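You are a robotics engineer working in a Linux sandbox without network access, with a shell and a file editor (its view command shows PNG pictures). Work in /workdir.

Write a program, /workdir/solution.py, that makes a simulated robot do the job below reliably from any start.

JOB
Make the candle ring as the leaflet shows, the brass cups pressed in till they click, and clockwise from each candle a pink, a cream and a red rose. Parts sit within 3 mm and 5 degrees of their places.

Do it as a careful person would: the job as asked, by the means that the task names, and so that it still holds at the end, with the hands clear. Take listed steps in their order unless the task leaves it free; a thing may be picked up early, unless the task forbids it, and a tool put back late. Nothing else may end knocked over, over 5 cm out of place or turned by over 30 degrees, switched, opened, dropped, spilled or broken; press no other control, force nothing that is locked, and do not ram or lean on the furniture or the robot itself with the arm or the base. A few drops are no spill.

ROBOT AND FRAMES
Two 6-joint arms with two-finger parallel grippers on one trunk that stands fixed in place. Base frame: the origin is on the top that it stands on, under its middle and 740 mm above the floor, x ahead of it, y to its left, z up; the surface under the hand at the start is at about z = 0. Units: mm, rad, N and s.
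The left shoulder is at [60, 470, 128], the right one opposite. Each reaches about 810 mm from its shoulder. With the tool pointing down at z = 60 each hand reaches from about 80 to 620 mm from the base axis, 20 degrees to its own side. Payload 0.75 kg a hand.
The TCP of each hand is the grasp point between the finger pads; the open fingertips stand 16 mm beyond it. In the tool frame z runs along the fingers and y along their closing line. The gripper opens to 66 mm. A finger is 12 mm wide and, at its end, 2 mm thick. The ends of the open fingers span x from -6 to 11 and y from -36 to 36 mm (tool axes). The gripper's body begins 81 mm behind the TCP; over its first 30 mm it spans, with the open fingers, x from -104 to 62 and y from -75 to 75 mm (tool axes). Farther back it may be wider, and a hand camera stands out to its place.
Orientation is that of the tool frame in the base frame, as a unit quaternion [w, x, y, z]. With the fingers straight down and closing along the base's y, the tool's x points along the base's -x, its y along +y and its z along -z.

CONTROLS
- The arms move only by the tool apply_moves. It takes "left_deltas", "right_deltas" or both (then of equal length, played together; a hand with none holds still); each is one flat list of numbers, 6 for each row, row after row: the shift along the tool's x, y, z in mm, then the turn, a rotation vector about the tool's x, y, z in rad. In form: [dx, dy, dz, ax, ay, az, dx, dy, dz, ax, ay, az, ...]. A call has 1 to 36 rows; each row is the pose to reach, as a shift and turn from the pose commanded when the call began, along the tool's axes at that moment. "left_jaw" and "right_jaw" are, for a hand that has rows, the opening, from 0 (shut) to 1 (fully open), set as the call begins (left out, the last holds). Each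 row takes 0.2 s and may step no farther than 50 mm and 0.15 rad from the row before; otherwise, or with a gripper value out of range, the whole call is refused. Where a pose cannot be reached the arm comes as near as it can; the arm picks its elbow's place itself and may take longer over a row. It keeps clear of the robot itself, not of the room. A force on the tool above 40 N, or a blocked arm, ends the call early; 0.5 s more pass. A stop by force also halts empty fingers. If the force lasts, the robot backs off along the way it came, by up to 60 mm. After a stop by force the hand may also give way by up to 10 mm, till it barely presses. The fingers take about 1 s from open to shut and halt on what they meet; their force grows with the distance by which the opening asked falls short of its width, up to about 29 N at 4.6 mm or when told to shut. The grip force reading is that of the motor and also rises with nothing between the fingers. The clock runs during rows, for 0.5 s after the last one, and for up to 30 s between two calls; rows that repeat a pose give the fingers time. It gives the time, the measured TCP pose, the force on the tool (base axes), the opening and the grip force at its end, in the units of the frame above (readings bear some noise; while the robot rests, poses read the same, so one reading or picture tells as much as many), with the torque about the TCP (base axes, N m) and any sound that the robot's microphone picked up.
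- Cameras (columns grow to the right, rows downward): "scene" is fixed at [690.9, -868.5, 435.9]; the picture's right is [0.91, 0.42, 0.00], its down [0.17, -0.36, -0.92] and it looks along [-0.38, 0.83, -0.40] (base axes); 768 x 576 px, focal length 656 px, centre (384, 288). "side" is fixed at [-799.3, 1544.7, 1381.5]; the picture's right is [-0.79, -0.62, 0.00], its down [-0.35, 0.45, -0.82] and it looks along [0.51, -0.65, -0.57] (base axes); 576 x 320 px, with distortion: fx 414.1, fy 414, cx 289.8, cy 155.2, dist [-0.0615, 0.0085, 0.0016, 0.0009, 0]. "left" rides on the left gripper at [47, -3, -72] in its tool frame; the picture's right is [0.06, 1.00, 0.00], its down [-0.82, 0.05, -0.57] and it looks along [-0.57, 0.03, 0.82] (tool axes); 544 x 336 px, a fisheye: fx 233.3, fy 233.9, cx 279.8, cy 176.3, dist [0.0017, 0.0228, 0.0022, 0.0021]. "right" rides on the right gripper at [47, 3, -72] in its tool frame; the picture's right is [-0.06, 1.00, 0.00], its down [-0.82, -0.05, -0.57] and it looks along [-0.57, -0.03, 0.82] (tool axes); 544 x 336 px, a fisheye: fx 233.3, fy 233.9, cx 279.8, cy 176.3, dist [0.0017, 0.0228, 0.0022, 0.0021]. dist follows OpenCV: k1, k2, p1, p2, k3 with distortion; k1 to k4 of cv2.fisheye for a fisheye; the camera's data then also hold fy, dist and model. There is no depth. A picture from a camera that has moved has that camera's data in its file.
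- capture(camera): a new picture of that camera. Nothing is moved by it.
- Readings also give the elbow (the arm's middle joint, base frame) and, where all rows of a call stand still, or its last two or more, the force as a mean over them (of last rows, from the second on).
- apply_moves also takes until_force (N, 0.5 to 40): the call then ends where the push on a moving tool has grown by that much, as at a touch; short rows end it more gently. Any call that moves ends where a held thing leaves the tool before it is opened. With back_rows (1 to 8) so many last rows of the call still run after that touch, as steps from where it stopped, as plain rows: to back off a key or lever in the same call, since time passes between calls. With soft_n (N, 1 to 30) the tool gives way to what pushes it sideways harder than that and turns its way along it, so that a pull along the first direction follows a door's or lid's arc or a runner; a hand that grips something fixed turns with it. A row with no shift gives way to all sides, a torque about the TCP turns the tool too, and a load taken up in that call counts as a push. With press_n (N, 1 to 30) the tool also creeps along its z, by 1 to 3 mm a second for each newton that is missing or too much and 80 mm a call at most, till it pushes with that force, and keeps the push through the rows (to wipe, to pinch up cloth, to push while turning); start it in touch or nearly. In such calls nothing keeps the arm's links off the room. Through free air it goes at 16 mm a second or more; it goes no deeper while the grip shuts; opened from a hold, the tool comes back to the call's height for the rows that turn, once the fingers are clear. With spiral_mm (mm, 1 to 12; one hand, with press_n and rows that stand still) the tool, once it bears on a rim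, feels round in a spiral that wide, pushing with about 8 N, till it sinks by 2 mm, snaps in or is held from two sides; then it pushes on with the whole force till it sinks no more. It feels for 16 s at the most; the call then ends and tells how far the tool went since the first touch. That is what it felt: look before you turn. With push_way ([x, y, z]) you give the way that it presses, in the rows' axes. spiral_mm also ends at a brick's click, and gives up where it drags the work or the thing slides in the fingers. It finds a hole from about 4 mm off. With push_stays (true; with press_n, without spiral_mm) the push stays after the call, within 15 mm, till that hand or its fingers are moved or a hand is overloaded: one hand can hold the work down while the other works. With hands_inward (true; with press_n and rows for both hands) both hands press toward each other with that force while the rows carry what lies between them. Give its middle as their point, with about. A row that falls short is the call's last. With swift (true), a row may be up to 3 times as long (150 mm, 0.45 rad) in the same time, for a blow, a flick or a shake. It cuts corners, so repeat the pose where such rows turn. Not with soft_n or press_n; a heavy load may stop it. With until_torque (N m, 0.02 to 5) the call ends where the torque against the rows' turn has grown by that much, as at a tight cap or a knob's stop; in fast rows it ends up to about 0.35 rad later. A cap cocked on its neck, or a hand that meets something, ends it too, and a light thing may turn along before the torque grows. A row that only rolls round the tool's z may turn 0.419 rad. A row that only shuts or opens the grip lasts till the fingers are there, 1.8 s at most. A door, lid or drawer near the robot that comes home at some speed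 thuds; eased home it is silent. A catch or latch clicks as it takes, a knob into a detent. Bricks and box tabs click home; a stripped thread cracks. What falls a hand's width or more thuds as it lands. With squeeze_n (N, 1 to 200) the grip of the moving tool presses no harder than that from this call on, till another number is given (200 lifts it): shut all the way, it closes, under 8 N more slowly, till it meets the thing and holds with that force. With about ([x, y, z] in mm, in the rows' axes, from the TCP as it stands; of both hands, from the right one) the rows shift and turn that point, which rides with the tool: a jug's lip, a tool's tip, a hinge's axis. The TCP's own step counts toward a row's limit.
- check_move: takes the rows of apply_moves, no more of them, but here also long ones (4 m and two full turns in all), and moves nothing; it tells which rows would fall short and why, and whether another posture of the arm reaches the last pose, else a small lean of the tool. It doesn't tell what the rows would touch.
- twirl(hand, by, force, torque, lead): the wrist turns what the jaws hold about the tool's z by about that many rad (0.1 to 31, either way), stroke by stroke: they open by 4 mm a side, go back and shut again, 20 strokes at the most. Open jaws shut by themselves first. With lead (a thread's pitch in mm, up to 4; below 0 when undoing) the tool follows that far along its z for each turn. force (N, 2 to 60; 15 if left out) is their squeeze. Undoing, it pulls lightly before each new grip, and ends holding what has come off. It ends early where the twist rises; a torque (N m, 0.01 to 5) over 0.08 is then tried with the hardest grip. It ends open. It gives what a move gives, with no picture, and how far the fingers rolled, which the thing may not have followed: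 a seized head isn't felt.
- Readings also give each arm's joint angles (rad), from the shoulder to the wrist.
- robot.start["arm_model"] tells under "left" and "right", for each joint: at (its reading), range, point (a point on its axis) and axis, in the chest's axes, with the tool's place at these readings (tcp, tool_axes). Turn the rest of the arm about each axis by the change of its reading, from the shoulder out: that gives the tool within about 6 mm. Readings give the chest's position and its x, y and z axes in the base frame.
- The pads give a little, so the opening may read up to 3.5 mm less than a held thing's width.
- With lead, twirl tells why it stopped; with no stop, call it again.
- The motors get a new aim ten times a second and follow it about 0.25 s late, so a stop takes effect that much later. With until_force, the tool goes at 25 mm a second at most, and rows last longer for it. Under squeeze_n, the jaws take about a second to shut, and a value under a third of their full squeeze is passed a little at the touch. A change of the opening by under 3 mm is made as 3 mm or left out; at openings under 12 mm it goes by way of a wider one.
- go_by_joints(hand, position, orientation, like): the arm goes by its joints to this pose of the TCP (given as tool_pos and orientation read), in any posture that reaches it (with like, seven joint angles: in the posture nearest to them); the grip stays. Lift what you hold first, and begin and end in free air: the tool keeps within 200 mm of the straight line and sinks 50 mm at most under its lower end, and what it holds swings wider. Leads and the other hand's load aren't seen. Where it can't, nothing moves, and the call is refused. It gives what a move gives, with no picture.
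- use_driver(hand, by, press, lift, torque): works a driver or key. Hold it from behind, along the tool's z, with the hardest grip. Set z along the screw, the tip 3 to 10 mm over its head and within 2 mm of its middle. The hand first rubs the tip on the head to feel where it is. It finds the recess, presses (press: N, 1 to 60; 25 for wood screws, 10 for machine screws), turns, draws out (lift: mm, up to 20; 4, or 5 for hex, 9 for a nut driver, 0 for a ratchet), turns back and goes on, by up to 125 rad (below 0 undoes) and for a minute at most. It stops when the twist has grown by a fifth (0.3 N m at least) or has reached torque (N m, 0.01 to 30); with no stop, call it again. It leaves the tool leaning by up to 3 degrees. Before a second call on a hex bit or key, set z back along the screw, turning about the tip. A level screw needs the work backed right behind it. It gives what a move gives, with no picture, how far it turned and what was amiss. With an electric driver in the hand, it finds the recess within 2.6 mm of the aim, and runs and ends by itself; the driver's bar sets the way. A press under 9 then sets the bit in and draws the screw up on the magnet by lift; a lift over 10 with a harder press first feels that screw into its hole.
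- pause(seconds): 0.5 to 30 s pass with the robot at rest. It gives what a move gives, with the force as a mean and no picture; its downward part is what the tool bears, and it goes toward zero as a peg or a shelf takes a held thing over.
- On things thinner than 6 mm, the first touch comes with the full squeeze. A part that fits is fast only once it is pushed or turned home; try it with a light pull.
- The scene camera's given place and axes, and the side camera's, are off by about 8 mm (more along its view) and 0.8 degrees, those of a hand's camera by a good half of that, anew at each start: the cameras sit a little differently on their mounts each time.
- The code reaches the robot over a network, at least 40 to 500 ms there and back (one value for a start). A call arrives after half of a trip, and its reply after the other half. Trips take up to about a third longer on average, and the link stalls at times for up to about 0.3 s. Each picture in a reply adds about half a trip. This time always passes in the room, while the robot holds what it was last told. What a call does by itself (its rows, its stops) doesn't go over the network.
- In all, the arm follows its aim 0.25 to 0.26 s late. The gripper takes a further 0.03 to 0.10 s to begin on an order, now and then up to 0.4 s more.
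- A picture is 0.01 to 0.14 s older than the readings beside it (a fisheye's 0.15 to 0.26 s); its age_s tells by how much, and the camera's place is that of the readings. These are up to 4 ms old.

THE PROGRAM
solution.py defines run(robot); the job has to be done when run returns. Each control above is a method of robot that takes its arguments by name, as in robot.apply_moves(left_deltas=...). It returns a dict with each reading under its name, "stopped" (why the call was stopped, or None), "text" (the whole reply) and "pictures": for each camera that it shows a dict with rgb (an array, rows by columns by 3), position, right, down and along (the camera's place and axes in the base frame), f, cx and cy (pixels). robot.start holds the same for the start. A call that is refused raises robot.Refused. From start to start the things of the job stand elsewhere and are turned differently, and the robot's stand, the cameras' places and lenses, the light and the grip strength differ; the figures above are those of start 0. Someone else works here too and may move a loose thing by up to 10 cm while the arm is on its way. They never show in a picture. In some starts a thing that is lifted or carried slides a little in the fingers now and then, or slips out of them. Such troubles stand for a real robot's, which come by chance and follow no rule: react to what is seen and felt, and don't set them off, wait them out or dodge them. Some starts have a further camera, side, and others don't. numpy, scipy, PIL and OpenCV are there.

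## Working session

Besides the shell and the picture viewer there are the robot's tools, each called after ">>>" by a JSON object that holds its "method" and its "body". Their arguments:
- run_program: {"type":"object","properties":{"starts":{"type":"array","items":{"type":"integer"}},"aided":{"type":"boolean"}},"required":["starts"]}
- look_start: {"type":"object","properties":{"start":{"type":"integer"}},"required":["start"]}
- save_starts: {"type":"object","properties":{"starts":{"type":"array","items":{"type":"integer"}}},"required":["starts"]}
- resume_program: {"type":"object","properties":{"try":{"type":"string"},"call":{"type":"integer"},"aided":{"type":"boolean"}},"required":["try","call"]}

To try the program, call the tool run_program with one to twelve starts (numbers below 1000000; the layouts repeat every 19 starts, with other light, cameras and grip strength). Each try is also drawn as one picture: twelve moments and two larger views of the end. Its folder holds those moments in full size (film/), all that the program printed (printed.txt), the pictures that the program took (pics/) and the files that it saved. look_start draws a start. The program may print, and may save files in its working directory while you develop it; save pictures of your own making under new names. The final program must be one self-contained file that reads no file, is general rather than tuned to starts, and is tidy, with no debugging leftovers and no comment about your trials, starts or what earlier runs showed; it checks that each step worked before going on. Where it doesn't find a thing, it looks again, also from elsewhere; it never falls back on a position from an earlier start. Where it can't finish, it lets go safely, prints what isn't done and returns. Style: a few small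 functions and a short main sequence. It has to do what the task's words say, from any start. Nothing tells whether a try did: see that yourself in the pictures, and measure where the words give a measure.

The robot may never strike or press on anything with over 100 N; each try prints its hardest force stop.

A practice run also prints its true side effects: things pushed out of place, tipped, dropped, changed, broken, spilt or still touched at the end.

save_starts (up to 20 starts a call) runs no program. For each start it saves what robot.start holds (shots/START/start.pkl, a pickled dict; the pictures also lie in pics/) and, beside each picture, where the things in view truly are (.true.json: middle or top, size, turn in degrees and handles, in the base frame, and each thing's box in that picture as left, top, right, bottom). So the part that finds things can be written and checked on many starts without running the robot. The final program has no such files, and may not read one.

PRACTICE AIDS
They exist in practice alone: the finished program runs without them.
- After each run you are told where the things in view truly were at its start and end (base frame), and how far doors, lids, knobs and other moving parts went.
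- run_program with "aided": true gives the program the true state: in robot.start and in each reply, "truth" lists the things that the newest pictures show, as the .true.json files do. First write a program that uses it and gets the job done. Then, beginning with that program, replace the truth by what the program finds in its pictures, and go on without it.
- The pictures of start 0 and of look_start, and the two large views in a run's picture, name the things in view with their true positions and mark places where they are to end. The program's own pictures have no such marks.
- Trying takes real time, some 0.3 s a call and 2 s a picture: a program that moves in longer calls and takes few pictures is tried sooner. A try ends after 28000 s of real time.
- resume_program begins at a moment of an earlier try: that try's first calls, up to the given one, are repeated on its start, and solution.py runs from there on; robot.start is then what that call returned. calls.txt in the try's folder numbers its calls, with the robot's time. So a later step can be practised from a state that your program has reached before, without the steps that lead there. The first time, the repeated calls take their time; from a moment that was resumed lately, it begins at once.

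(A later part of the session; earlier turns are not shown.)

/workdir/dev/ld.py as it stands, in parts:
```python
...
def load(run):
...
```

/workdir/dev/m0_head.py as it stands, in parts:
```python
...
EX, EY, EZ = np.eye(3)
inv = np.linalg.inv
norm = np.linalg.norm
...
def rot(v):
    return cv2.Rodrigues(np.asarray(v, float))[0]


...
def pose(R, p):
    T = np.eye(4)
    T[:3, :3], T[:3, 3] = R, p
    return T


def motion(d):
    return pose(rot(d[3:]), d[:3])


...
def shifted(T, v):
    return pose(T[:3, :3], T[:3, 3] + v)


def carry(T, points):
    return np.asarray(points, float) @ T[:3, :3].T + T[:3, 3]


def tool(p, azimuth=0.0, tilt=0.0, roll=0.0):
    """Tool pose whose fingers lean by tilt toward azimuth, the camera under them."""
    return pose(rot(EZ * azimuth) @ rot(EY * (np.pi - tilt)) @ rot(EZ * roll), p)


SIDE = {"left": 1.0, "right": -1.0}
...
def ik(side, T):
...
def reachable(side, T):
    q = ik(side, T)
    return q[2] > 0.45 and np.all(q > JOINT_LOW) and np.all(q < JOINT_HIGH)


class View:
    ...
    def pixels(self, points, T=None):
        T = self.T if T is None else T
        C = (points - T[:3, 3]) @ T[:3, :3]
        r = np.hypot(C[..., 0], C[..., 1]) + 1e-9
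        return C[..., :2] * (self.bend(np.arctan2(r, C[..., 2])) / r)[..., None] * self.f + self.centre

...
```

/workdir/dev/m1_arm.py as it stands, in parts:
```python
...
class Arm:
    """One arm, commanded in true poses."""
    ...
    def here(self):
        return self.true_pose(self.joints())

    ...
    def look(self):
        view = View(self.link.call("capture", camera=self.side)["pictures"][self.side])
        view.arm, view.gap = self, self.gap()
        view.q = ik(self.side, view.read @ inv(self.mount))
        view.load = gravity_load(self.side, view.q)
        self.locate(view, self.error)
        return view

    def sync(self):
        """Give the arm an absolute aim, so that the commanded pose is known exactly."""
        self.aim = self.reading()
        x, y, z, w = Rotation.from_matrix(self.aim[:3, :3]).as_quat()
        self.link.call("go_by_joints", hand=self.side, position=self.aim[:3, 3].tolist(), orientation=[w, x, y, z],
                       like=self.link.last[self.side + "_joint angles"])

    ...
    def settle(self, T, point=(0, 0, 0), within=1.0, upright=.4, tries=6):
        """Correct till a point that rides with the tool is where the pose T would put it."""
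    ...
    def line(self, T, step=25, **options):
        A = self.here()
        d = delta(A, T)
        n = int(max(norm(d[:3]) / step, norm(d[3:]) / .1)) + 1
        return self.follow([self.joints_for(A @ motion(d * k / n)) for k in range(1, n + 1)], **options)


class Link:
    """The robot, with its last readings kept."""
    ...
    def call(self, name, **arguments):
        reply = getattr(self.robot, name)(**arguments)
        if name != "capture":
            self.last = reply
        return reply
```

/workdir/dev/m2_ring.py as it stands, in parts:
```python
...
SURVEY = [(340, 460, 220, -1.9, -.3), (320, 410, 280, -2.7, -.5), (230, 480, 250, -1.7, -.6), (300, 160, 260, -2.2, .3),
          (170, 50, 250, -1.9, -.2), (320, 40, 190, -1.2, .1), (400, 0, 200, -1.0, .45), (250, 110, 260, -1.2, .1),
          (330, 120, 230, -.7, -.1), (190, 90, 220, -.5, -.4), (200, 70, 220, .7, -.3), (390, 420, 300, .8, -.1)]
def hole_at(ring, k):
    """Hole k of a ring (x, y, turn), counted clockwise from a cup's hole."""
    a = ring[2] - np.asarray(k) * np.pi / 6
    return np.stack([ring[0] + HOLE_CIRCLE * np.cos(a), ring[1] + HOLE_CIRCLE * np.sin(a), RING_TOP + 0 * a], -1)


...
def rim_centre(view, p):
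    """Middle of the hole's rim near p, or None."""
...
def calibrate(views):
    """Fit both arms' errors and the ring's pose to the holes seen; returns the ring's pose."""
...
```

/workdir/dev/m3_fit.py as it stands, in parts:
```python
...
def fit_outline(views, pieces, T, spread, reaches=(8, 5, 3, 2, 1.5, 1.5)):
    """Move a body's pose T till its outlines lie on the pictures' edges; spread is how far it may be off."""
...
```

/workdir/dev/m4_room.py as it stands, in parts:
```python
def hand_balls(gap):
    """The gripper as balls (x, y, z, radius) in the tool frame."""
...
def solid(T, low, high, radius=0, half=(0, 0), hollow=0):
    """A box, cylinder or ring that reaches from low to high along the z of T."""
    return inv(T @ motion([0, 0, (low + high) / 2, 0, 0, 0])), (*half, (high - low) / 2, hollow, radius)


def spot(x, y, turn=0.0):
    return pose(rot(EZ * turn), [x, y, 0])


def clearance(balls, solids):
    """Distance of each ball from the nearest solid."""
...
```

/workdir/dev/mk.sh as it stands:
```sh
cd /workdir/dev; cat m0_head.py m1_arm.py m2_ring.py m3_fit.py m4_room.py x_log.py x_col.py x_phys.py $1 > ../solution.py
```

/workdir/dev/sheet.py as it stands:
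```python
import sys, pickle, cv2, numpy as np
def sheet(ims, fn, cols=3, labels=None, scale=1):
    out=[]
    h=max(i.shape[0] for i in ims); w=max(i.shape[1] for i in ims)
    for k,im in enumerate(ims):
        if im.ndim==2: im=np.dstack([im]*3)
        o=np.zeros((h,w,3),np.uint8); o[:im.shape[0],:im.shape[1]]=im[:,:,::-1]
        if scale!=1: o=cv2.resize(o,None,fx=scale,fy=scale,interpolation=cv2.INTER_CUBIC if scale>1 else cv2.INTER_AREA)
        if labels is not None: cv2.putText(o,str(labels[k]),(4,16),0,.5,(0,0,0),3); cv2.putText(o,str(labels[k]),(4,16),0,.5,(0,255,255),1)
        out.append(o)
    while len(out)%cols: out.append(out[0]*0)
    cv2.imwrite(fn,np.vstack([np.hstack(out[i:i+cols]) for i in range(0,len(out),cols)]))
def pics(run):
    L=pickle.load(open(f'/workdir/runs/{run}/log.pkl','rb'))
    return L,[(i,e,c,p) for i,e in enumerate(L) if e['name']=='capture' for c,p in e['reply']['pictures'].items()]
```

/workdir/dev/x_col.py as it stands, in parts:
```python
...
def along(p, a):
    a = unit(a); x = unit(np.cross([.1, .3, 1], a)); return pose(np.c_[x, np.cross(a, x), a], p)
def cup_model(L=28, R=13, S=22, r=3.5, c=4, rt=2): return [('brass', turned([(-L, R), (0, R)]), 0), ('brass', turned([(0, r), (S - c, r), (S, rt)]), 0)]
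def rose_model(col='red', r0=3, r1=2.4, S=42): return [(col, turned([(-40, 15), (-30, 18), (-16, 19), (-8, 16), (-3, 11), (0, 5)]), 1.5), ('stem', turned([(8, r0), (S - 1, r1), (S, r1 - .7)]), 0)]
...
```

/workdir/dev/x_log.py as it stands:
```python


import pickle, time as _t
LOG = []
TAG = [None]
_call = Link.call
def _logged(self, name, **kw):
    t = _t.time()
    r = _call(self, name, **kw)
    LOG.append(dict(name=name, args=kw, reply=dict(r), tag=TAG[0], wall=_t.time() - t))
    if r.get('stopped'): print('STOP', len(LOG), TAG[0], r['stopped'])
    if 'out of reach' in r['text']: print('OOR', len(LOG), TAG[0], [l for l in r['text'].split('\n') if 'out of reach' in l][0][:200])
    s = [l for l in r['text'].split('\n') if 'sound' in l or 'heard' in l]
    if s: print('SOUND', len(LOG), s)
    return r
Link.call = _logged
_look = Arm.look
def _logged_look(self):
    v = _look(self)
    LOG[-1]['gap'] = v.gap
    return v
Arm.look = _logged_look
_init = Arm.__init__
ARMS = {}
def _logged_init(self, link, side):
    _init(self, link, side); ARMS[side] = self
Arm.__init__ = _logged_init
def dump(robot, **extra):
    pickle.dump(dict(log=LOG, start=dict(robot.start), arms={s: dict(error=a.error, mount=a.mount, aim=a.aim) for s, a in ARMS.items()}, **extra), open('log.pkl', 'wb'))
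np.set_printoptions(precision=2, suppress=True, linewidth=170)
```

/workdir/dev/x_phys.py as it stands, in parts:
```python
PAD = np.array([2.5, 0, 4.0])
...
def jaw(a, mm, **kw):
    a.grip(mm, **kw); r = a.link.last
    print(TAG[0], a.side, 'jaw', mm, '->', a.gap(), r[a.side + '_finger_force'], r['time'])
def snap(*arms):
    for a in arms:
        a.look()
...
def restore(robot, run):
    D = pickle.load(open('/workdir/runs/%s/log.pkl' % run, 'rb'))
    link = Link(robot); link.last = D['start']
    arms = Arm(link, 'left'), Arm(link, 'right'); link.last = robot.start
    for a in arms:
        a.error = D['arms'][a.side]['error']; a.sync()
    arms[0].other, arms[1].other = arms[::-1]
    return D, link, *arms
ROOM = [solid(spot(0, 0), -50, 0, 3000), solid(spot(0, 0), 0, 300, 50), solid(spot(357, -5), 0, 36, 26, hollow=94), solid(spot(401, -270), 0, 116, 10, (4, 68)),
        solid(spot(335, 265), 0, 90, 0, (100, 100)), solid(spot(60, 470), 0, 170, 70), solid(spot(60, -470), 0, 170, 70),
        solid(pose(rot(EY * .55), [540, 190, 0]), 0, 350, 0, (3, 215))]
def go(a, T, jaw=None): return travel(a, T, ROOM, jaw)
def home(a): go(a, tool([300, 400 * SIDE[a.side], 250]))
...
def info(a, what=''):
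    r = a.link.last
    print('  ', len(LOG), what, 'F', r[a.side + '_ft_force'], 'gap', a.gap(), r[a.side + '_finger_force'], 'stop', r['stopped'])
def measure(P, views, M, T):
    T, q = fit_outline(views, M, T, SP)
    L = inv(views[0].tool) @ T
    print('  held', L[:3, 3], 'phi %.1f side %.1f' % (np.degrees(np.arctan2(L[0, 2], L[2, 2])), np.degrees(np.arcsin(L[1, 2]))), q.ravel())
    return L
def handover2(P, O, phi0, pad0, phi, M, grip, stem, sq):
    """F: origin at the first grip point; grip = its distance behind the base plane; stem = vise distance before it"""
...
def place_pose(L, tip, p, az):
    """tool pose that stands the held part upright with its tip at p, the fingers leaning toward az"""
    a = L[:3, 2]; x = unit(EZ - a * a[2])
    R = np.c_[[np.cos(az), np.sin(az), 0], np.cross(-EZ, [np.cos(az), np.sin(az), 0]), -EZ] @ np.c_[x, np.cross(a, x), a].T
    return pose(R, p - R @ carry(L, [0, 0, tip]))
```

```bash
cd /workdir/dev
tail -2 ../runs/011_start0/calls.txt
cat > e10.py <<'E'
def stand(p, az, tilt, pad=PAD):
    return tool(p, az, tilt) @ motion([*-pad, 0, 0, 0])
def run(robot):
    D, link, left, right = restore(robot, '006_start0')
    ring = np.array([370.6, 4.3, D['ring'][2] + np.radians(4)]); P = right; M = cup_model()
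    try:
        h = hole_at(ring, 0)
        def cup():
            go(P, stand(h + [0, 0, 75], 1.0, .55)); v = P.look()
            T, q = fit_outline([v], M[:1], along(h, -EZ), np.array([10, 10, .3, .005, .005, .01])); print('cup', T[:3, 3], q); return T[:3, 3]
        h = cup()
        TAG[0] = 'collar'
        c = np.array([182.6, -266.7, 0]); pad = np.array([2.5, 0, 11])
        G = lambda z: stand(c + [0, 0, z], 1.2, .55, pad)
        go(P, G(90), jaw=46); snap(P); P.line(G(45)); snap(P); P.line(G(13)); P.settle(G(13), pad, .8, 1); snap(P); info(P)
        jaw(P, 0, squeeze_n=8); snap(P)
        L = inv(P.here()) @ along(c, -EZ); L[1, 3] = 0
        P.line(G(90)); snap(P)
        I = lambda z: place_pose(L, 0, h + [0, 0, z], 1.0); tip = L[:3, 3]
        go(P, I(70)); snap(P); P.line(I(33)); P.settle(I(33), tip, .6); snap(P)
        for z in (22, 14, 5):
            P.line(I(z), step=4); info(P, (z, carry(P.here(), tip) - h)); snap(P)
        jaw(P, 44); snap(P); P.line(shifted(P.here(), [0, 0, 50])); snap(P); link.call('capture', camera='scene')
        h = cup()
        TAG[0] = 'candle'
        c = np.array([407.6, -202.7, 6])
        G = lambda z, b=0: stand(c + [0, 0, z], .1, .55, PAD + [0, 0, b])
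        go(P, G(120, 50), jaw=40); snap(P); P.line(G(75, 40)); snap(P); P.line(G(75)); P.settle(G(75), PAD, .8); snap(P)
        jaw(P, 0, squeeze_n=12)
        L = inv(P.here()) @ along(c, -EZ); L[1, 3] = 0
        for z in (80, 90, 105): P.line(G(z), step=6); info(P, (z, carry(P.here(), PAD) - c))
        P.line(G(170)); snap(P)
        I = lambda z: place_pose(L, 0, h + [0, 0, z], 1.0); tip = L[:3, 3]
        go(P, I(70)); snap(P); P.line(I(33)); P.settle(I(33), tip, .6); snap(P)
        for z in (22, 14, 5, 0, -6):
            P.line(I(z), step=4); info(P, (z, carry(P.here(), tip) - h)); snap(P)
        jaw(P, 40); P.line(P.here() @ motion([0, 0, -50, 0, 0, 0])); snap(P); link.call('capture', camera='scene')
    finally:
        dump(robot, ring=ring)
E
sh mk.sh e10.py
```

```text
121 235.9 s capture
122 236.5 s capture
```

>>> {"method": "resume_program", "body": {"try": "011_start0", "call": 122}}

```text
start 0: the program ran to its end; ended at 337 s after 76 calls; force stops 0; side effects: none; picture: runs/012_start0/film.png
truly, at the start (base frame, mm): moss ring middle [355.0, -5.0, 18.0], turned -90.0 degrees; leaf collar middle [138.0, -146.0, 8.0], turned -147.0 degrees; candle middle [405.0, -202.0, 61.0], turned -93.0 degrees; leaf collar middle [180.0, -266.0, 8.0], turned 177.0 degrees; candle middle [401.0, -270.0, 61.0], turned -93.0 degrees; leaf collar middle [368.0, -453.0, 8.0], turned 136.0 degrees; candle middle [397.0, -338.0, 61.0], turned -93.0 degrees; rose head middle [151.0, 22.0, 22.0], turned -173.0 degrees; rose head middle [382.0, 452.0, 21.0], turned 74.0 degrees; rose head middle [430.0, 193.0, 47.0], turned -39.0 degrees; rose head middle [103.0, 130.0, 22.0], turned -104.0 degrees; rose head middle [352.0, 474.0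, 21.0], turned -66.0 degrees; rose head middle [337.0, 338.0, 47.0], turned -95.0 degrees; rose head middle [449.0, 353.0, 22.0], turned 35.0 degrees; rose head middle [334.0, 192.0, 47.0], turned 47.0 degrees; rose head middle [131.0, 273.0, 22.0], turned 78.0 degrees
truly, at the end (base frame, mm): moss ring middle [368.0, 5.0, 18.0], turned -86.0 degrees; leaf collar middle [138.0, -146.0, 8.0], turned -147.0 degrees; candle middle [463.0, 12.0, 96.0], turned -44.0 degrees; leaf collar middle [463.0, 12.0, 44.0], turned 163.0 degrees; candle middle [401.0, -270.0, 61.0], turned -93.0 degrees; leaf collar middle [368.0, -453.0, 8.0], turned 136.0 degrees; candle middle [397.0, -338.0, 61.0], turned -93.0 degrees; rose head middle [151.0, 22.0, 22.0], turned -173.0 degrees; rose head middle [382.0, 452.0, 21.0], turned 74.0 degrees; rose head middle [430.0, 193.0, 47.0], turned -39.0 degrees; rose head middle [103.0, 130.0, 22.0], turned -104.0 degrees; rose head middle [352.0, 474.0, 21.0], turned -66.0 degrees; rose head middle [337.0, 338.0, 47.0], turned -95.0 degrees; rose head middle [449.0, 353.0, 22.0], turned 35.0 degrees; rose head middle [334.0, 192.0, 47.0], turned 47.0 degrees; rose head middle [131.0, 273.0, 22.0], turned 78.0 degrees
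   travel right [46.07 59.99] 1 26.06864601998076
cup [464.59  10.17  35.99] [[0.96]]
   travel right [60.1  65.75] 1 40.103891504193086
   settle [-0.74  0.01 -0.75 -0.28  0.4  -0.18]
   settle [-0.55 -0.49 -0.65 -0.28  0.4  -0.18]
   settle [-0.85 -0.21 -0.56 -0.34  0.54 -0.32]
   settle [-1.04 -0.95 -1.46 -0.58  0.29  0.12]
   settle [-0.09  0.76 -0.04 -0.08  0.06 -0.01]
   14  F [0.1, 0.3, -0.6] gap 44.9 0.1 stop None
collar right jaw 0 -> 33.1 7.7 259.3
   travel right [64.29 60.91] 1 40.909824498324355
   settle [-0.92 -0.95 -2.04 -0.42  0.14  0.23]
   settle [ 0.31  0.59  0.66 -0.12 -0.11  0.17]
   settle [-1.18 -0.69  0.44 -0.53  0.33  0.25]
   settle [-0.48 -0.5   0.55 -0.31  0.36 -0.07]
   settle [-0.79 -0.07  0.65 -0.25  0.36  0.2 ]
   settle [-1.26  0.25  0.74 -0.21  0.51  0.24]
   30 (22, array([-0.45, -0.54, 21.74])) F [-4.7, -4.6, -1.8] gap 33.0 7.4 stop None
   32 (14, array([ 0.68,  0.12, 13.45])) F [2.7, 2.5, -0.5] gap 33.0 7.2 stop None
   34 (5, array([ 0.08, -0.03,  3.86])) F [2.0, 1.9, 0.7] gap 33.0 7.0 stop None
collar right jaw 44 -> 43.9 0.0 285.7
   travel right [58.66 60.08] 1 38.66032284342438
cup [464.01  10.09  36.03] [[0.56]]
   travel right [59.95 39.91] 1 15.52542527904265
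   settle [ 0.05  1.44  0.67 -0.13 -0.06 -0.01]
   settle [-0.24 -0.21  0.59 -0.62 -0.09 -0.38]
candle right jaw 0 -> 19.2 10.5 304.6
   52 (80, array([-1.54, -0.45, 76.43])) F [-1.6, -1.6, -2.3] gap 19.2 11.1 stop None
   53 (90, array([-0.01,  0.15, 87.21])) F [0.8, 1.3, -1.0] gap 19.2 10.8 stop None
   54 (105, array([ -0.42,   0.27, 103.09])) F [0.6, 0.3, -2.3] gap 19.2 10.8 stop None
   travel right [43.49 60.5 ] 1 23.48743985540959
   settle [-0.16 -1.43 -0.53 -0.27  0.14  0.08]
   settle [-0.99 -0.08  0.66  0.05  0.31  0.06]
   settle [-0.11  0.33  1.06  0.2   0.1  -0.01]
   63 (22, array([ 0.74,  0.23, 21.24])) F [-0.6, 0.0, -1.2] gap 19.2 10.9 stop None
   65 (14, array([ 1.4 ,  0.04, 12.64])) F [3.8, 4.9, 0.5] gap 19.2 10.6 stop None
   67 (5, array([0.64, 0.9 , 4.44])) F [6.5, 7.2, 3.9] gap 19.2 11.0 stop None
   69 (0, array([2.16, 2.65, 4.22])) F [-0.6, -0.7, 1.9] gap 19.2 11.0 stop None
   71 (-6, array([3.55, 5.68, 3.92])) F [7.5, 9.7, 9.0] gap 19.2 10.6 stop None
candle right jaw 40 -> 40.3 0.1 334.4
```

```bash
cd /workdir/dev; cat > t.py <<'E'
from ld import *
D=load('012_start0'); V=D['V']
print(list(V))
ims=[];lab=[]
for i in (3,5,7,13,16,18,20,28,30,34,36,40,42,44,46,49,55,57,61,63,67,73):
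    if i in V: ims.append(V[i].rgb[0:270,150:410]); lab.append(i)
for i,e in enumerate(D['log']):
    if e['name']=='capture' and e['args']['camera']=='scene':
        ims.append(cv2.resize(e['reply']['pictures']['scene']['rgb'][205:340,420:550],None,fx=2,fy=2,interpolation=cv2.INTER_CUBIC)); lab.append(i)
sheet(ims,'../v/a.png',6,lab)
E
python t.py
```

```text
[3, 5, 7, 13, 16, 18, 20, 28, 30, 32, 34, 36, 38, 41, 43, 45, 48, 55, 57, 61, 63, 65, 67, 69, 71, 74]
```

View /workdir/v/a.png

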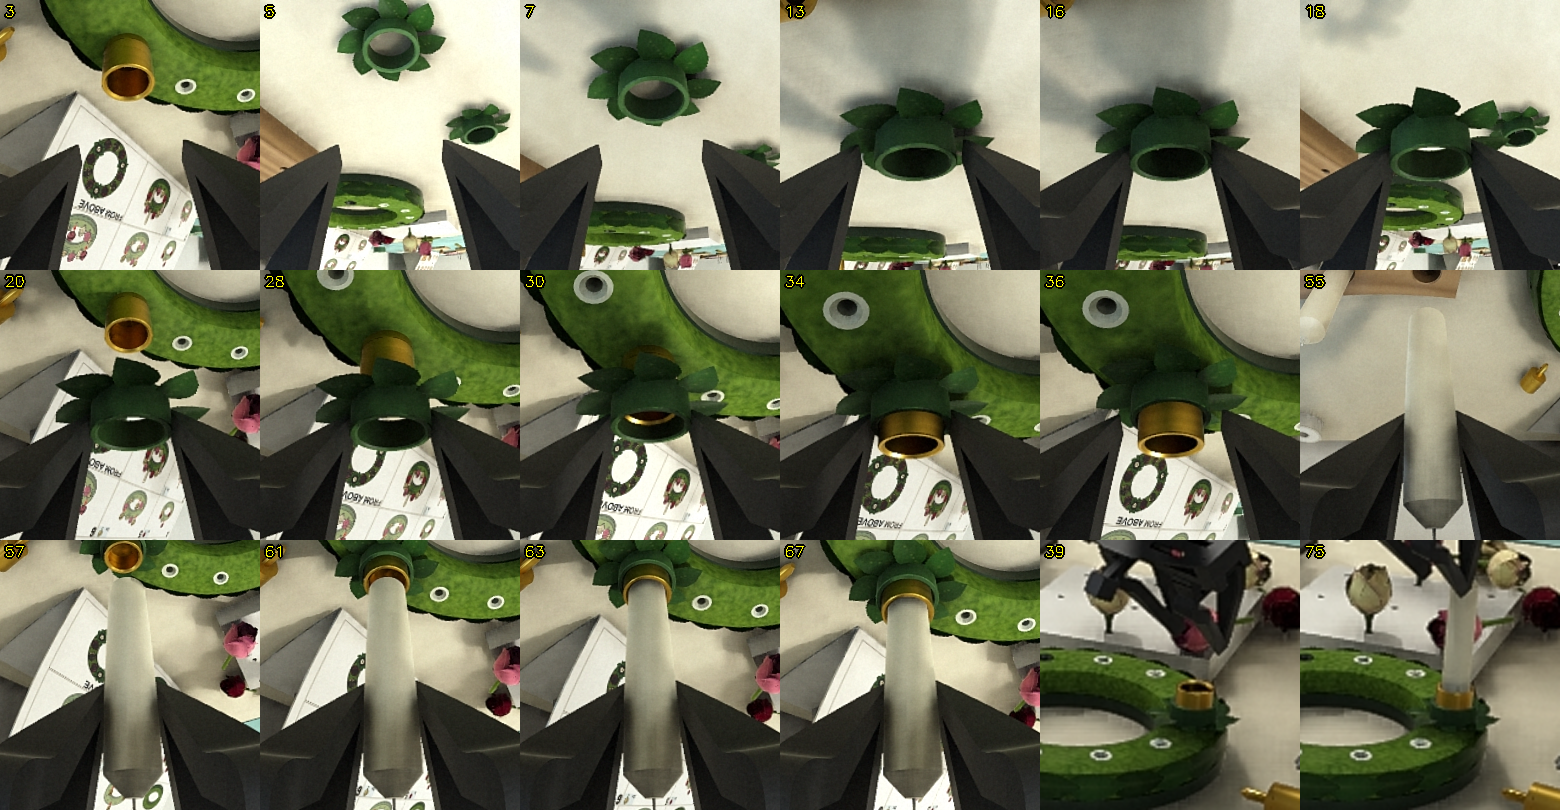

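```bash
cd /workdir/dev; rm ../v/a.png
tail -1 ../runs/012_start0/calls.txt
cat > e11.py <<'E'
def retrack(v, ring):
    H = [(k, rim_centre(v, hole_at(ring, k))) for k in range(12)]
    H = [(k, p) for k, p in H if p is not None]
    if not H: print('no holes'); return ring
    K = np.array([k for k, p in H]); Q = np.array([p for k, p in H])
    x = least_squares(lambda x: np.r_[(hole_at(ring + x * [1, 1, .01], K) - Q)[:, :2].ravel() / .3, x / 3], np.zeros(3)).x
    print('ring', K, x); return ring + x * [1, 1, .01]
def run(robot):
    D, link, left, right = restore(robot, '006_start0')
    ring = np.array([369.8, 3.6, D['ring'][2] + np.radians(4.5)]); P = left; M = rose_model()
    ROOM.append(solid(spot(464, 10), 0, 152, 12))
    try:
        right.line(shifted(right.here(), [0, 0, 60])); home(right)
        for c, az, k, depths in (((153.6, 21.3), -83, 3, (-4, -10, -16, -22, -28, -34, -40, -46)), ((105.6, 129.3), -14, 11, (-5, -12))):
            TAG[0] = 'rose%d' % k
            a = np.array([np.cos(np.radians(az)), np.sin(np.radians(az)), 0]); B = along([*c, 21], a)
            def G(b):
                a = B[:3, 2]
                return tool(B[:3, 3] - 18 * a + [0, 0, 4 + b], np.arctan2(a[1], a[0])) @ motion([-2.5, 0, 0, 0, 0, 0])
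            go(P, G(70), jaw=62); B, q = fit_outline([P.look()], M, B, np.array([8, 8, 8, .3, .3, .01])); print(B[:3, 3], B[:3, 2], q)
            P.line(G(0)); P.settle(G(0), within=1.5); jaw(P, 0, squeeze_n=6); P.line(G(120))
            L = handover2(left, right, -np.pi / 2, np.array([2.5, 0, 4]), .65, M, 20, 24, 6)
            tip = carry(L, [0, 0, 42])
            I = lambda z: place_pose(L, 42, hole_at(ring, k) + [0, 0, z], -1.1 if k == 3 else -.5)
            go(P, I(60)); v = P.look(); ring = retrack(v, ring); measure(P, [v], M, P.here() @ L)
            P.line(I(15)); v = P.look(); ring = retrack(v, ring)
            P.line(I(3)); P.settle(I(3), tip, .6); snap(P); info(P, 'hover')
            for z in depths:
                P.line(I(z), step=4); info(P, (z, carry(P.here(), tip) - hole_at(ring, k))); snap(P)
            jaw(P, 54); snap(P); P.line(shifted(P.here(), [0, 0, 60])); snap(P); link.call('capture', camera='scene')
    finally:
        dump(robot, ring=ring)
E
sed -i '/print("   travel"/s/^    /    if len(rooms) > 3: /; ' m4_room.py; sed -i 's/            print("   settle".*/            if _ > 2: print("   settle", miss \/ weights * [1, 1, 1, 57, 57, 57])/' m1_arm.py; sh mk.sh e11.py
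```

```text
198 336.9 s capture
```

>>> {"method": "resume_program", "body": {"try": "012_start0", "call": 198}}

```text
start 0: the program ran to its end; ended at 570 s after 126 calls; force stops 0; side effects: none; picture: runs/013_start0/film.png
truly, at the start (base frame, mm): moss ring middle [355.0, -5.0, 18.0], turned -90.0 degrees; leaf collar middle [138.0, -146.0, 8.0], turned -147.0 degrees; candle middle [405.0, -202.0, 61.0], turned -93.0 degrees; leaf collar middle [180.0, -266.0, 8.0], turned 177.0 degrees; candle middle [401.0, -270.0, 61.0], turned -93.0 degrees; leaf collar middle [368.0, -453.0, 8.0], turned 136.0 degrees; candle middle [397.0, -338.0, 61.0], turned -93.0 degrees; rose head middle [151.0, 22.0, 22.0], turned -173.0 degrees; rose head middle [382.0, 452.0, 21.0], turned 74.0 degrees; rose head middle [430.0, 193.0, 47.0], turned -39.0 degrees; rose head middle [103.0, 130.0, 22.0], turned -104.0 degrees; rose head middle [352.0, 474.0, 21.0], turned -66.0 degrees; rose head middle [337.0, 338.0, 47.0], turned -95.0 degrees; rose head middle [449.0, 353.0, 22.0], turned 35.0 degrees; rose head middle [334.0, 192.0, 47.0], turned 47.0 degrees; rose head middle [131.0, 273.0, 22.0], turned 78.0 degrees
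truly, at the end (base frame, mm): moss ring middle [368.0, 5.0, 18.0], turned -86.0 degrees; leaf collar middle [138.0, -146.0, 8.0], turned -147.0 degrees; candle middle [463.0, 12.0, 96.0], turned -44.0 degrees; leaf collar middle [463.0, 11.0, 44.0], turned 164.0 degrees; candle middle [401.0, -270.0, 61.0], turned -93.0 degrees; leaf collar middle [368.0, -453.0, 8.0], turned 136.0 degrees; candle middle [397.0, -338.0, 61.0], turned -93.0 degrees; rose head middle [375.0, -91.0, 52.0], turned 28.0 degrees; rose head middle [382.0, 452.0, 21.0], turned 74.0 degrees; rose head middle [430.0, 193.0, 47.0], turned -39.0 degrees; rose head middle [447.0, 57.0, 52.0], turned 60.0 degrees; rose head middle [352.0, 474.0, 21.0], turned -66.0 degrees; rose head middle [337.0, 338.0, 47.0], turned -95.0 degrees; rose head middle [449.0, 353.0, 22.0], turned 35.0 degrees; rose head middle [334.0, 192.0, 47.0], turned 47.0 degrees; rose head middle [131.0, 273.0, 22.0], turned 78.0 degrees
  held [18.59  4.24 74.74] phi 42.0 side -0.6 [0.96 0.21]
  held [19.42  3.85 19.08] phi 37.9 side -0.9 [1.   0.29]
rose3 left jaw 0 -> 41.0 7.6 396.7
rose3 right jaw 30 -> 29.8 0.1 398.6
  held [17.18  1.54 18.3 ] phi 37.2 side 0.7 [0.82 0.47 0.53 0.92]
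  held [17.28  1.54 18.06] phi 37.0 side 0.5 [0.82 0.48 0.54 0.92]
no holes
  held [17.22  1.44 26.11] phi 36.9 side 0.3 [0.96 0.93]
ring [1 2 3] [ 1.06  1.07 -0.71]
   settle [ 0.27  0.99 -0.38  0.22 -0.33  0.21]
   settle [-0.38  0.53 -0.4   0.07 -0.1   0.23]
   settle [-0.45  0.37 -0.4   0.1  -0.12  0.14]
   49 hover F [-1.4, 3.7, -1.9] gap 36.1 4.9 stop None
   50 (-4, array([-0.04,  0.21, -6.12])) F [-3.0, 5.7, -3.2] gap 36.1 5.4 stop None
   52 (-10, array([  0.65,   0.01, -10.51])) F [-4.3, 7.1, -2.7] gap 36.1 5.3 stop None
   54 (-16, array([ -0.22,   0.22, -17.42])) F [-2.9, 5.4, -3.1] gap 36.1 5.1 stop None
   56 (-22, array([  0.49,   0.42, -23.41])) F [-2.0, 5.0, -2.1] gap 36.1 4.8 stop None
   58 (-28, array([  1.11,  -0.79, -26.4 ])) F [-3.6, 3.5, -0.5] gap 36.1 5.0 stop None
   60 (-34, array([  1.23,  -1.43, -29.  ])) F [2.3, -4.9, 2.6] gap 34.8 3.7 stop None
   62 (-40, array([  1.53,  -2.69, -31.09])) F [2.8, -2.7, 2.8] gap 34.1 3.9 stop None
   64 (-46, array([  1.52,  -2.47, -35.29])) F [-2.9, 4.1, 3.6] gap 33.4 4.9 stop None
rose3 left jaw 54 -> 54.2 0.0 459.6
[107.81 130.18  20.2 ] [ 0.97 -0.25 -0.06] [[0.99 0.89]]
rose11 left jaw 0 -> 35.9 5.3 474.5
  held [-14.43   2.48   5.62] phi -89.1 side -0.6 [0.85 0.44 0.48 0.83]
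   travel right [26.02 34.34] 8 5.822580510788853
rose11 right jaw 0 -> 3.8 15.7 500.2
rose11 left jaw 62 -> 62.4 0.2 501.6
  held [17.22  3.46 75.05] phi 41.8 side -2.7 [0.96 0.2 ]
  held [17.42  3.15 19.52] phi 36.7 side -1.8 [0.99 0.27]
rose11 left jaw 0 -> 41.1 4.4 519.1
rose11 right jaw 30 -> 29.8 0.0 521.1
  held [17.24  1.44 20.04] phi 36.8 side 2.3 [0.94 0.49 0.55 0.8 ]
  held [17.3   1.47 19.87] phi 36.9 side 2.3 [0.94 0.49 0.56 0.81]
ring [1 2] [ 1.28  1.05 -1.22]
  held [15.24  1.31 25.16] phi 35.6 side 0.9 [0.97 0.89]
ring [ 1  2 11] [-1.54 -1.13  1.32]
   settle [-0.64  0.45 -1.3  -0.   -0.17 -0.02]
   settle [-0.54  0.45 -1.4  -0.   -0.17 -0.02]
   settle [-0.72 -0.07  0.93 -0.38 -0.19 -0.01]
   117 hover F [2.5, -3.1, 1.2] gap 36.5 3.9 stop None
   118 (-5, array([-0.27,  0.14, -4.88])) F [-0.2, -0.5, -0.4] gap 36.5 4.3 stop None
   120 (-12, array([  0.52,   0.21, -12.63])) F [3.9, -3.1, 1.1] gap 36.4 4.4 stop None
rose11 left jaw 54 -> 54.5 0.1 566.4
```

```bash
cd /workdir/dev; cat > t.py <<'E'
from ld import *
D=load('013_start0'); V=D['V']
print(list(V))
ims=[];lab=[]
for i in (33,34,38,40,48,50,56,58,64,66,68,107,109,116,120,122,124):
    if i in V: ims.append(V[i].rgb[0:270,150:410]); lab.append(i)
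for i,e in enumerate(D['log']):
    if e['name']=='capture' and e['args']['camera']=='scene':
        ims.append(cv2.resize(e['reply']['pictures']['scene']['rgb'][205:340,400:530],None,fx=2,fy=2,interpolation=cv2.INTER_CUBIC)); lab.append(i)
sheet(ims[-18:],'../v/a.png',6,lab[-18:])
E
python t.py
```

```text
[5, 13, 14, 17, 23, 25, 31, 32, 34, 35, 38, 40, 48, 50, 52, 54, 56, 58, 60, 62, 64, 66, 68, 71, 79, 80, 84, 90, 93, 99, 100, 102, 103, 106, 108, 116, 118, 120, 122, 124]
```

View /workdir/v/a.png

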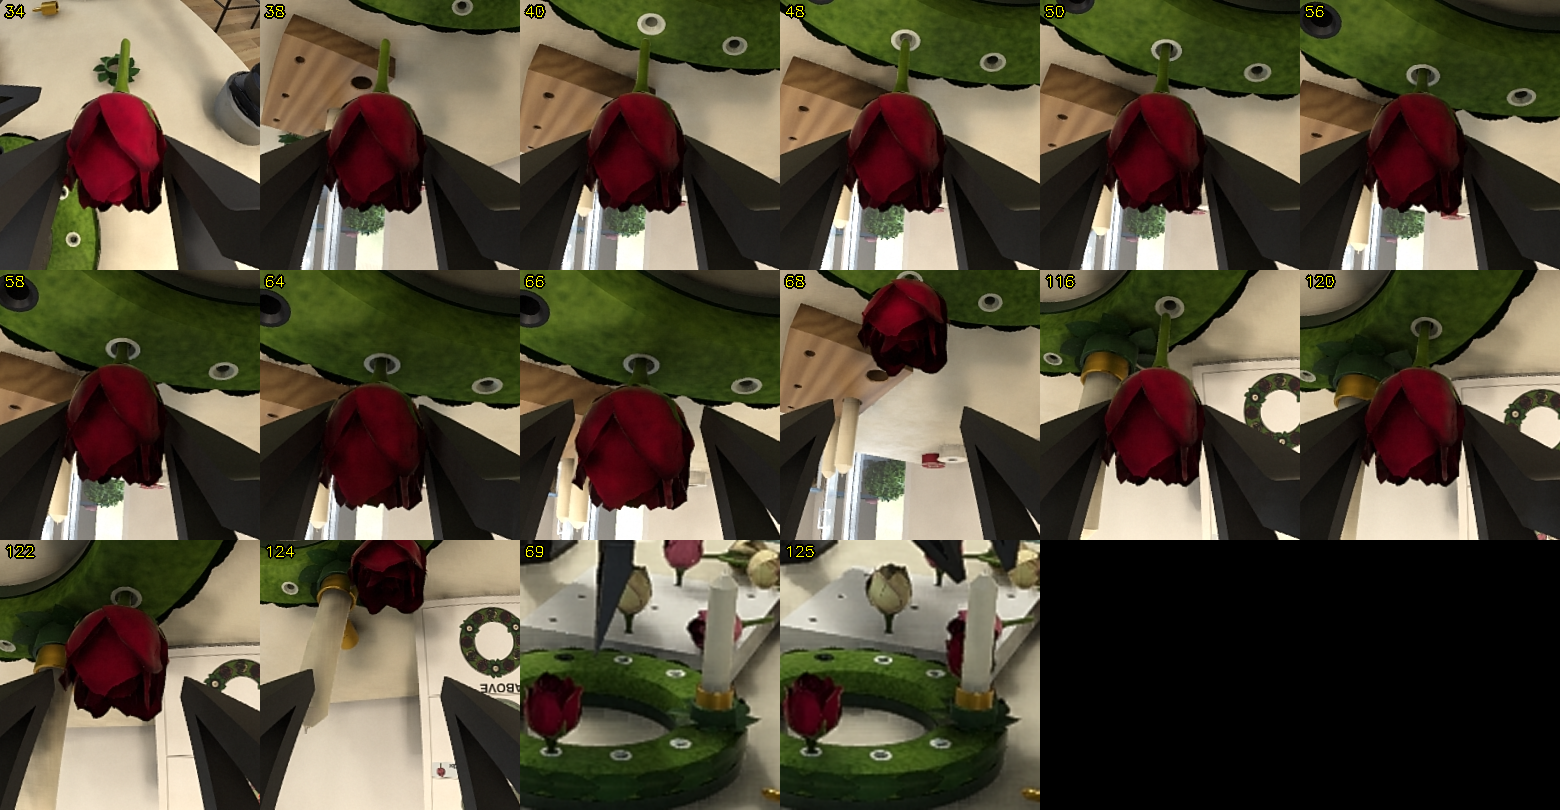

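```bash
cd /workdir/dev; rm ../v/a.png
cat > t.py <<'E'
from ld import *
import json
D=load('006_start0'); V=D['V']
pts=[]
for s in range(19):
    for f in glob.glob(f'../shots/{s}/pics/*.true.json'):
        J=json.load(open(f))
        for t in (J if isinstance(J,list) else J.get('things',J)): pts.append((s,t['name'],*t.get('middle',t.get('top'))))
pts=sorted(set(pts)); pickle.dump(pts,open('truthpts.pkl','wb'))
print(set(p[1] for p in pts))
X,Y=np.meshgrid(np.arange(620,-80,-4.),np.arange(640,-640,-4.),indexing='ij'); P=np.stack([X,Y,0*X+20],-1)
def seen(v,T=None):
    T=v.T if T is None else T
    uv=v.pixels(P,T); d=norm(P-T[:3,3],axis=-1); u,w=uv[...,0],uv[...,1]
    return (u>5)&(u<539)&(w>5)&(w<330)&(np.hypot(u-272,w-168)<258)&((w<125)|((u>205)&(u<345)))&(d<400)
n=sum(seen(v)*1 for i,v in V.items() if i<54)
im=cv2.applyColorMap((np.clip(n,0,5)*50).astype(np.uint8),cv2.COLORMAP_VIRIDIS)[...,::-1].copy()
im=cv2.resize(im,None,fx=3,fy=3,interpolation=0)
for s,nm,x,y,z in pts: cv2.circle(im,(int((640-y)*.75),int((620-x)*.75)),3,{'rose head':(255,0,0),'leaf collar':(0,0,0),'candle':(255,255,255)}.get(nm,(0,0,255)),-1)
sheet([im],'../v/a.png',1)
E
python t.py
```

```text
Traceback (most recent call last):
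  File "/workdir/dev/t.py", line 8, in <module>
    for t in (J if isinstance(J,list) else J.get('things',J)): pts.append((s,t['name'],*t.get('middle',t.get('top'))))
                                                                          ^^^^^^^^^^^^^^^^^^^^^^^^^^^^^^^^^^^^^^^^^^^
TypeError: Value after * must be an iterable, not NoneType
```

View /workdir/v/a.png

```text
The path /workdir/v/a.png does not exist. Please provide a valid path.
```

```bash
cd /workdir/dev; head -c 500 ../shots/0/pics/000_scene.true.json | tr -d ' \n'; echo; sed -i "s/\*t.get('middle',t.get('top'))/*[v for k,v in t.items() if isinstance(v,list) and len(v)==3][0]/" t.py; python t.py
```

```text
{"time_s":0.0,"things":[{"name":"mossring","centre":[355.0,-5.0,18.0],"size":[240.0,240.0,36.0],"yaw":-90.0,"tilt":0,"foot_top_z":[0.0,36.0],"box":[346,259,505,345]},{"name":"leafcollar","centre":[138.0,-146.0,8.0],"size":[69.0,69.0,16.0],"yaw":-147.0,"tilt":0,"foot_top_z":[0.0,16.0],"box":[233,303,277,325]},{"name":"candle","centre":[405.0,-202.0,61.0],"size":[20.0,20.0,110.0],"yaw":-93.0,"tilt":0,"foot_top_z":[6.0,116.0],"box":
{'candle', 'moss ring', 'leaf collar', 'rose head'}
```

View /workdir/v/a.png

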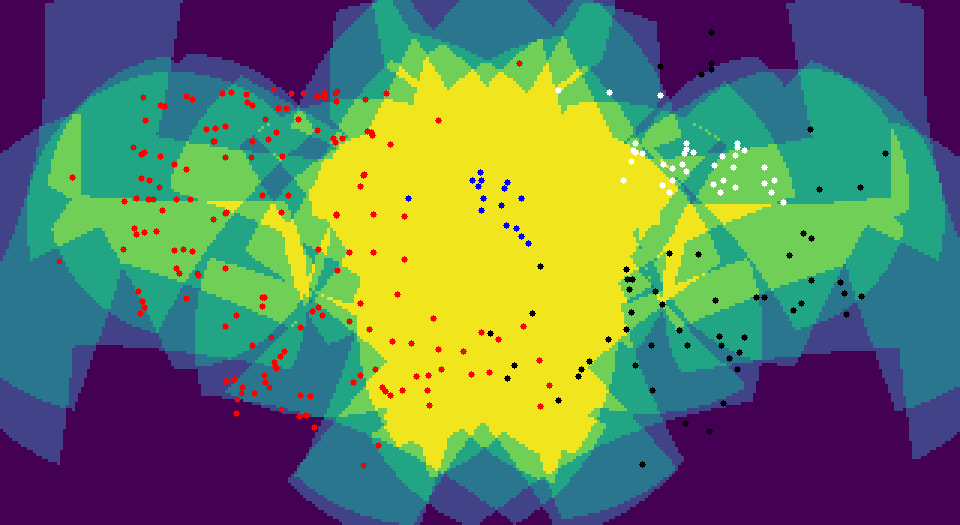

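```bash
cd /workdir/dev; rm ../v/a.png; cat > plan_scan.py <<'E'
from ld import *
D=load('006_start0'); V=D['V']; arm=D['arm']['left']; arm.error=arm.error*0
L=[v for i,v in V.items() if i<54 and v.arm.side=='left']
free=cv2.erode((np.max([v.rgb.min(2) for v in L],0)>130).astype(np.uint8),np.ones((9,9))); v=L[0]
X,Y=np.meshgrid(np.arange(590,-40,-15.),np.arange(600,-60,-15.),indexing='ij'); P=np.stack([X,Y,0*X+20],-1)
need=(np.hypot(X-60,Y-470)>120)&(np.hypot(X,Y)>70)&~((X<60)&(Y>400))
def seen(T):
    C=T@arm.mount; uv=v.pixels(P,C).astype(np.float32); d=P-C[:3,3]; r=norm(d,axis=-1)
    return cv2.remap(free,uv[...,0],uv[...,1],cv2.INTER_NEAREST)*np.clip((430-r)/110,0,1)*need
ROOM=[solid(spot(0,0),-50,0,3000),solid(spot(0,0),0,500,60),solid(spot(60,470),0,170,70),solid(pose(rot(EY*.5),[500,190,0]),0,350,0,(3,500)),solid(spot(420,200),0,125,0,(120,500))]
rng=np.random.default_rng(1); C=[]
while len(C)<2500:
    c=(rng.integers(4,52)*10,rng.integers(6,56)*10,rng.integers(19,28)*10,round(rng.uniform(-2.8,1.6),1),round(rng.uniform(-.5,.3),1))
    T=tool(c[:3],c[3],c[4]); q=ik('left',T)
    if not reachable('left',T) or abs(q[5])>1.7 or abs(q[3])>.9 or q[2]<.7 or q[2]>2.5 or q[4]>2.0: continue
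    b=hand_balls(66); 
    if clearance(np.c_[carry(T,b[:,:3]),b[:,3]],ROOM).min()<35: continue
    C.append((c,seen(T),q))
S=np.array([c[1] for c in C])
gain=lambda n:(1-.5**n).sum((-1,-2))
sel=[]
for k in range(9): sel.append(np.argmax(gain(S[sel].sum(0)+S)))
for it in range(3):
    for k in range(9):
        rest=sel[:k]+sel[k+1:]; sel[k]=np.argmax(gain(S[rest].sum(0)+S))
n=S[sel].sum(0); print(np.percentile(n[need],[0,1,5,20,50]))
import itertools
Q=np.array([C[i][2] for i in sel]); q0=ik('left',tool([300,440,270])); Dm=abs(Q[:,None]-Q).max(2)*1+abs(Q[:,None,0]-Q[:,0]); d0=abs(Q-q0).max(1)
best=min(itertools.permutations(range(9)),key=lambda p:d0[p[0]]+d0[p[-1]]+sum(Dm[a,b] for a,b in zip(p,p[1:])))
print([tuple(float(x) if k>2 else int(x) for k,x in enumerate(C[sel[i]][0])) for i in best])
for row in n[::2,::2]: print(''.join(str(int(x+.5)) if x>0 else '.' for x in row))
E
python plan_scan.py
```

```text
[0.   0.86 1.43 2.18 3.05]
[(450, 240, 190, 0.7, -0.3), (480, 190, 200, 1.2, -0.5), (210, 170, 200, 0.5, -0.5), (220, 250, 190, -1.0, -0.4), (260, 60, 200, -2.0, -0.1), (180, 160, 190, -2.4, -0.0), (240, 450, 200, -1.8, -0.4), (380, 440, 220, -1.8, -0.4), (460, 420, 200, -1.5, -0.4)]
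1222222222233300.22211
2222232323333311222221
2223334333333312233222
2223343433333333333322
1333333433344433333331
2333344444444444334431
2333344333443454553321
2333344344443354544322
2333442345443554544322
2334454445446554544321
2334455455455545544333
2334334445555445554343
2223333344555455544442
2222233333334455444332
222...3322333554443222
11......23334433332332
1.......44444433332232
1........4444443332221
.........3344334332...
.........133322332....
........1122222321....
```

```bash
cd /workdir/dev
cat > e12.py <<'E'
SCAN = [(460, 420, 200, -1.5, -.4), (380, 440, 220, -1.8, -.4), (240, 450, 200, -1.8, -.4), (180, 160, 190, -2.4, 0), (260, 60, 200, -2.0, -.1),
        (220, 250, 190, -1.0, -.4), (210, 170, 200, .5, -.5), (480, 190, 200, 1.2, -.5), (450, 240, 190, .7, -.3)]
ROOM = [solid(spot(0, 0), -50, 125, 3000), solid(spot(0, 0), 0, 300, 55), solid(spot(60, 470), 0, 170, 70), solid(spot(60, -470), 0, 170, 70),
        solid(pose(rot(EY * .5), [500, 190, 0]), 0, 350, 0, (3, 300))]
def run(robot):
    link = Link(robot)
    left, right = Arm(link, 'left'), Arm(link, 'right'); left.other, right.other = right, left
    ring = None
    try:
        for a in (left, right):
            a.sync(); home(a)
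        views = []
        for a in (left, right):
            s = SIDE[a.side]
            for TAG[0], poses in (('survey', SURVEY[3:-1]), ('scan', SCAN[::-1])):
                for x, y, z, az, tilt in poses:
                    go(a, tool([x, y * s, z], az * s, tilt)); views.append(a.look())
            TAG[0] = 'survey'
            for x, y, z, az, tilt in SURVEY[1:3] + SURVEY[-1:]:
                go(a, tool([x, y * s, z], az * s, tilt)); views.append(a.look())
            home(a)
        ring = calibrate(views); print(ring)
    finally:
        dump(robot, ring=ring)
E
sed -i 's/if len(rooms) > 3: /if len(rooms) > 30: /' m4_room.py; sh mk.sh e12.py
```

```text
(no output)
```

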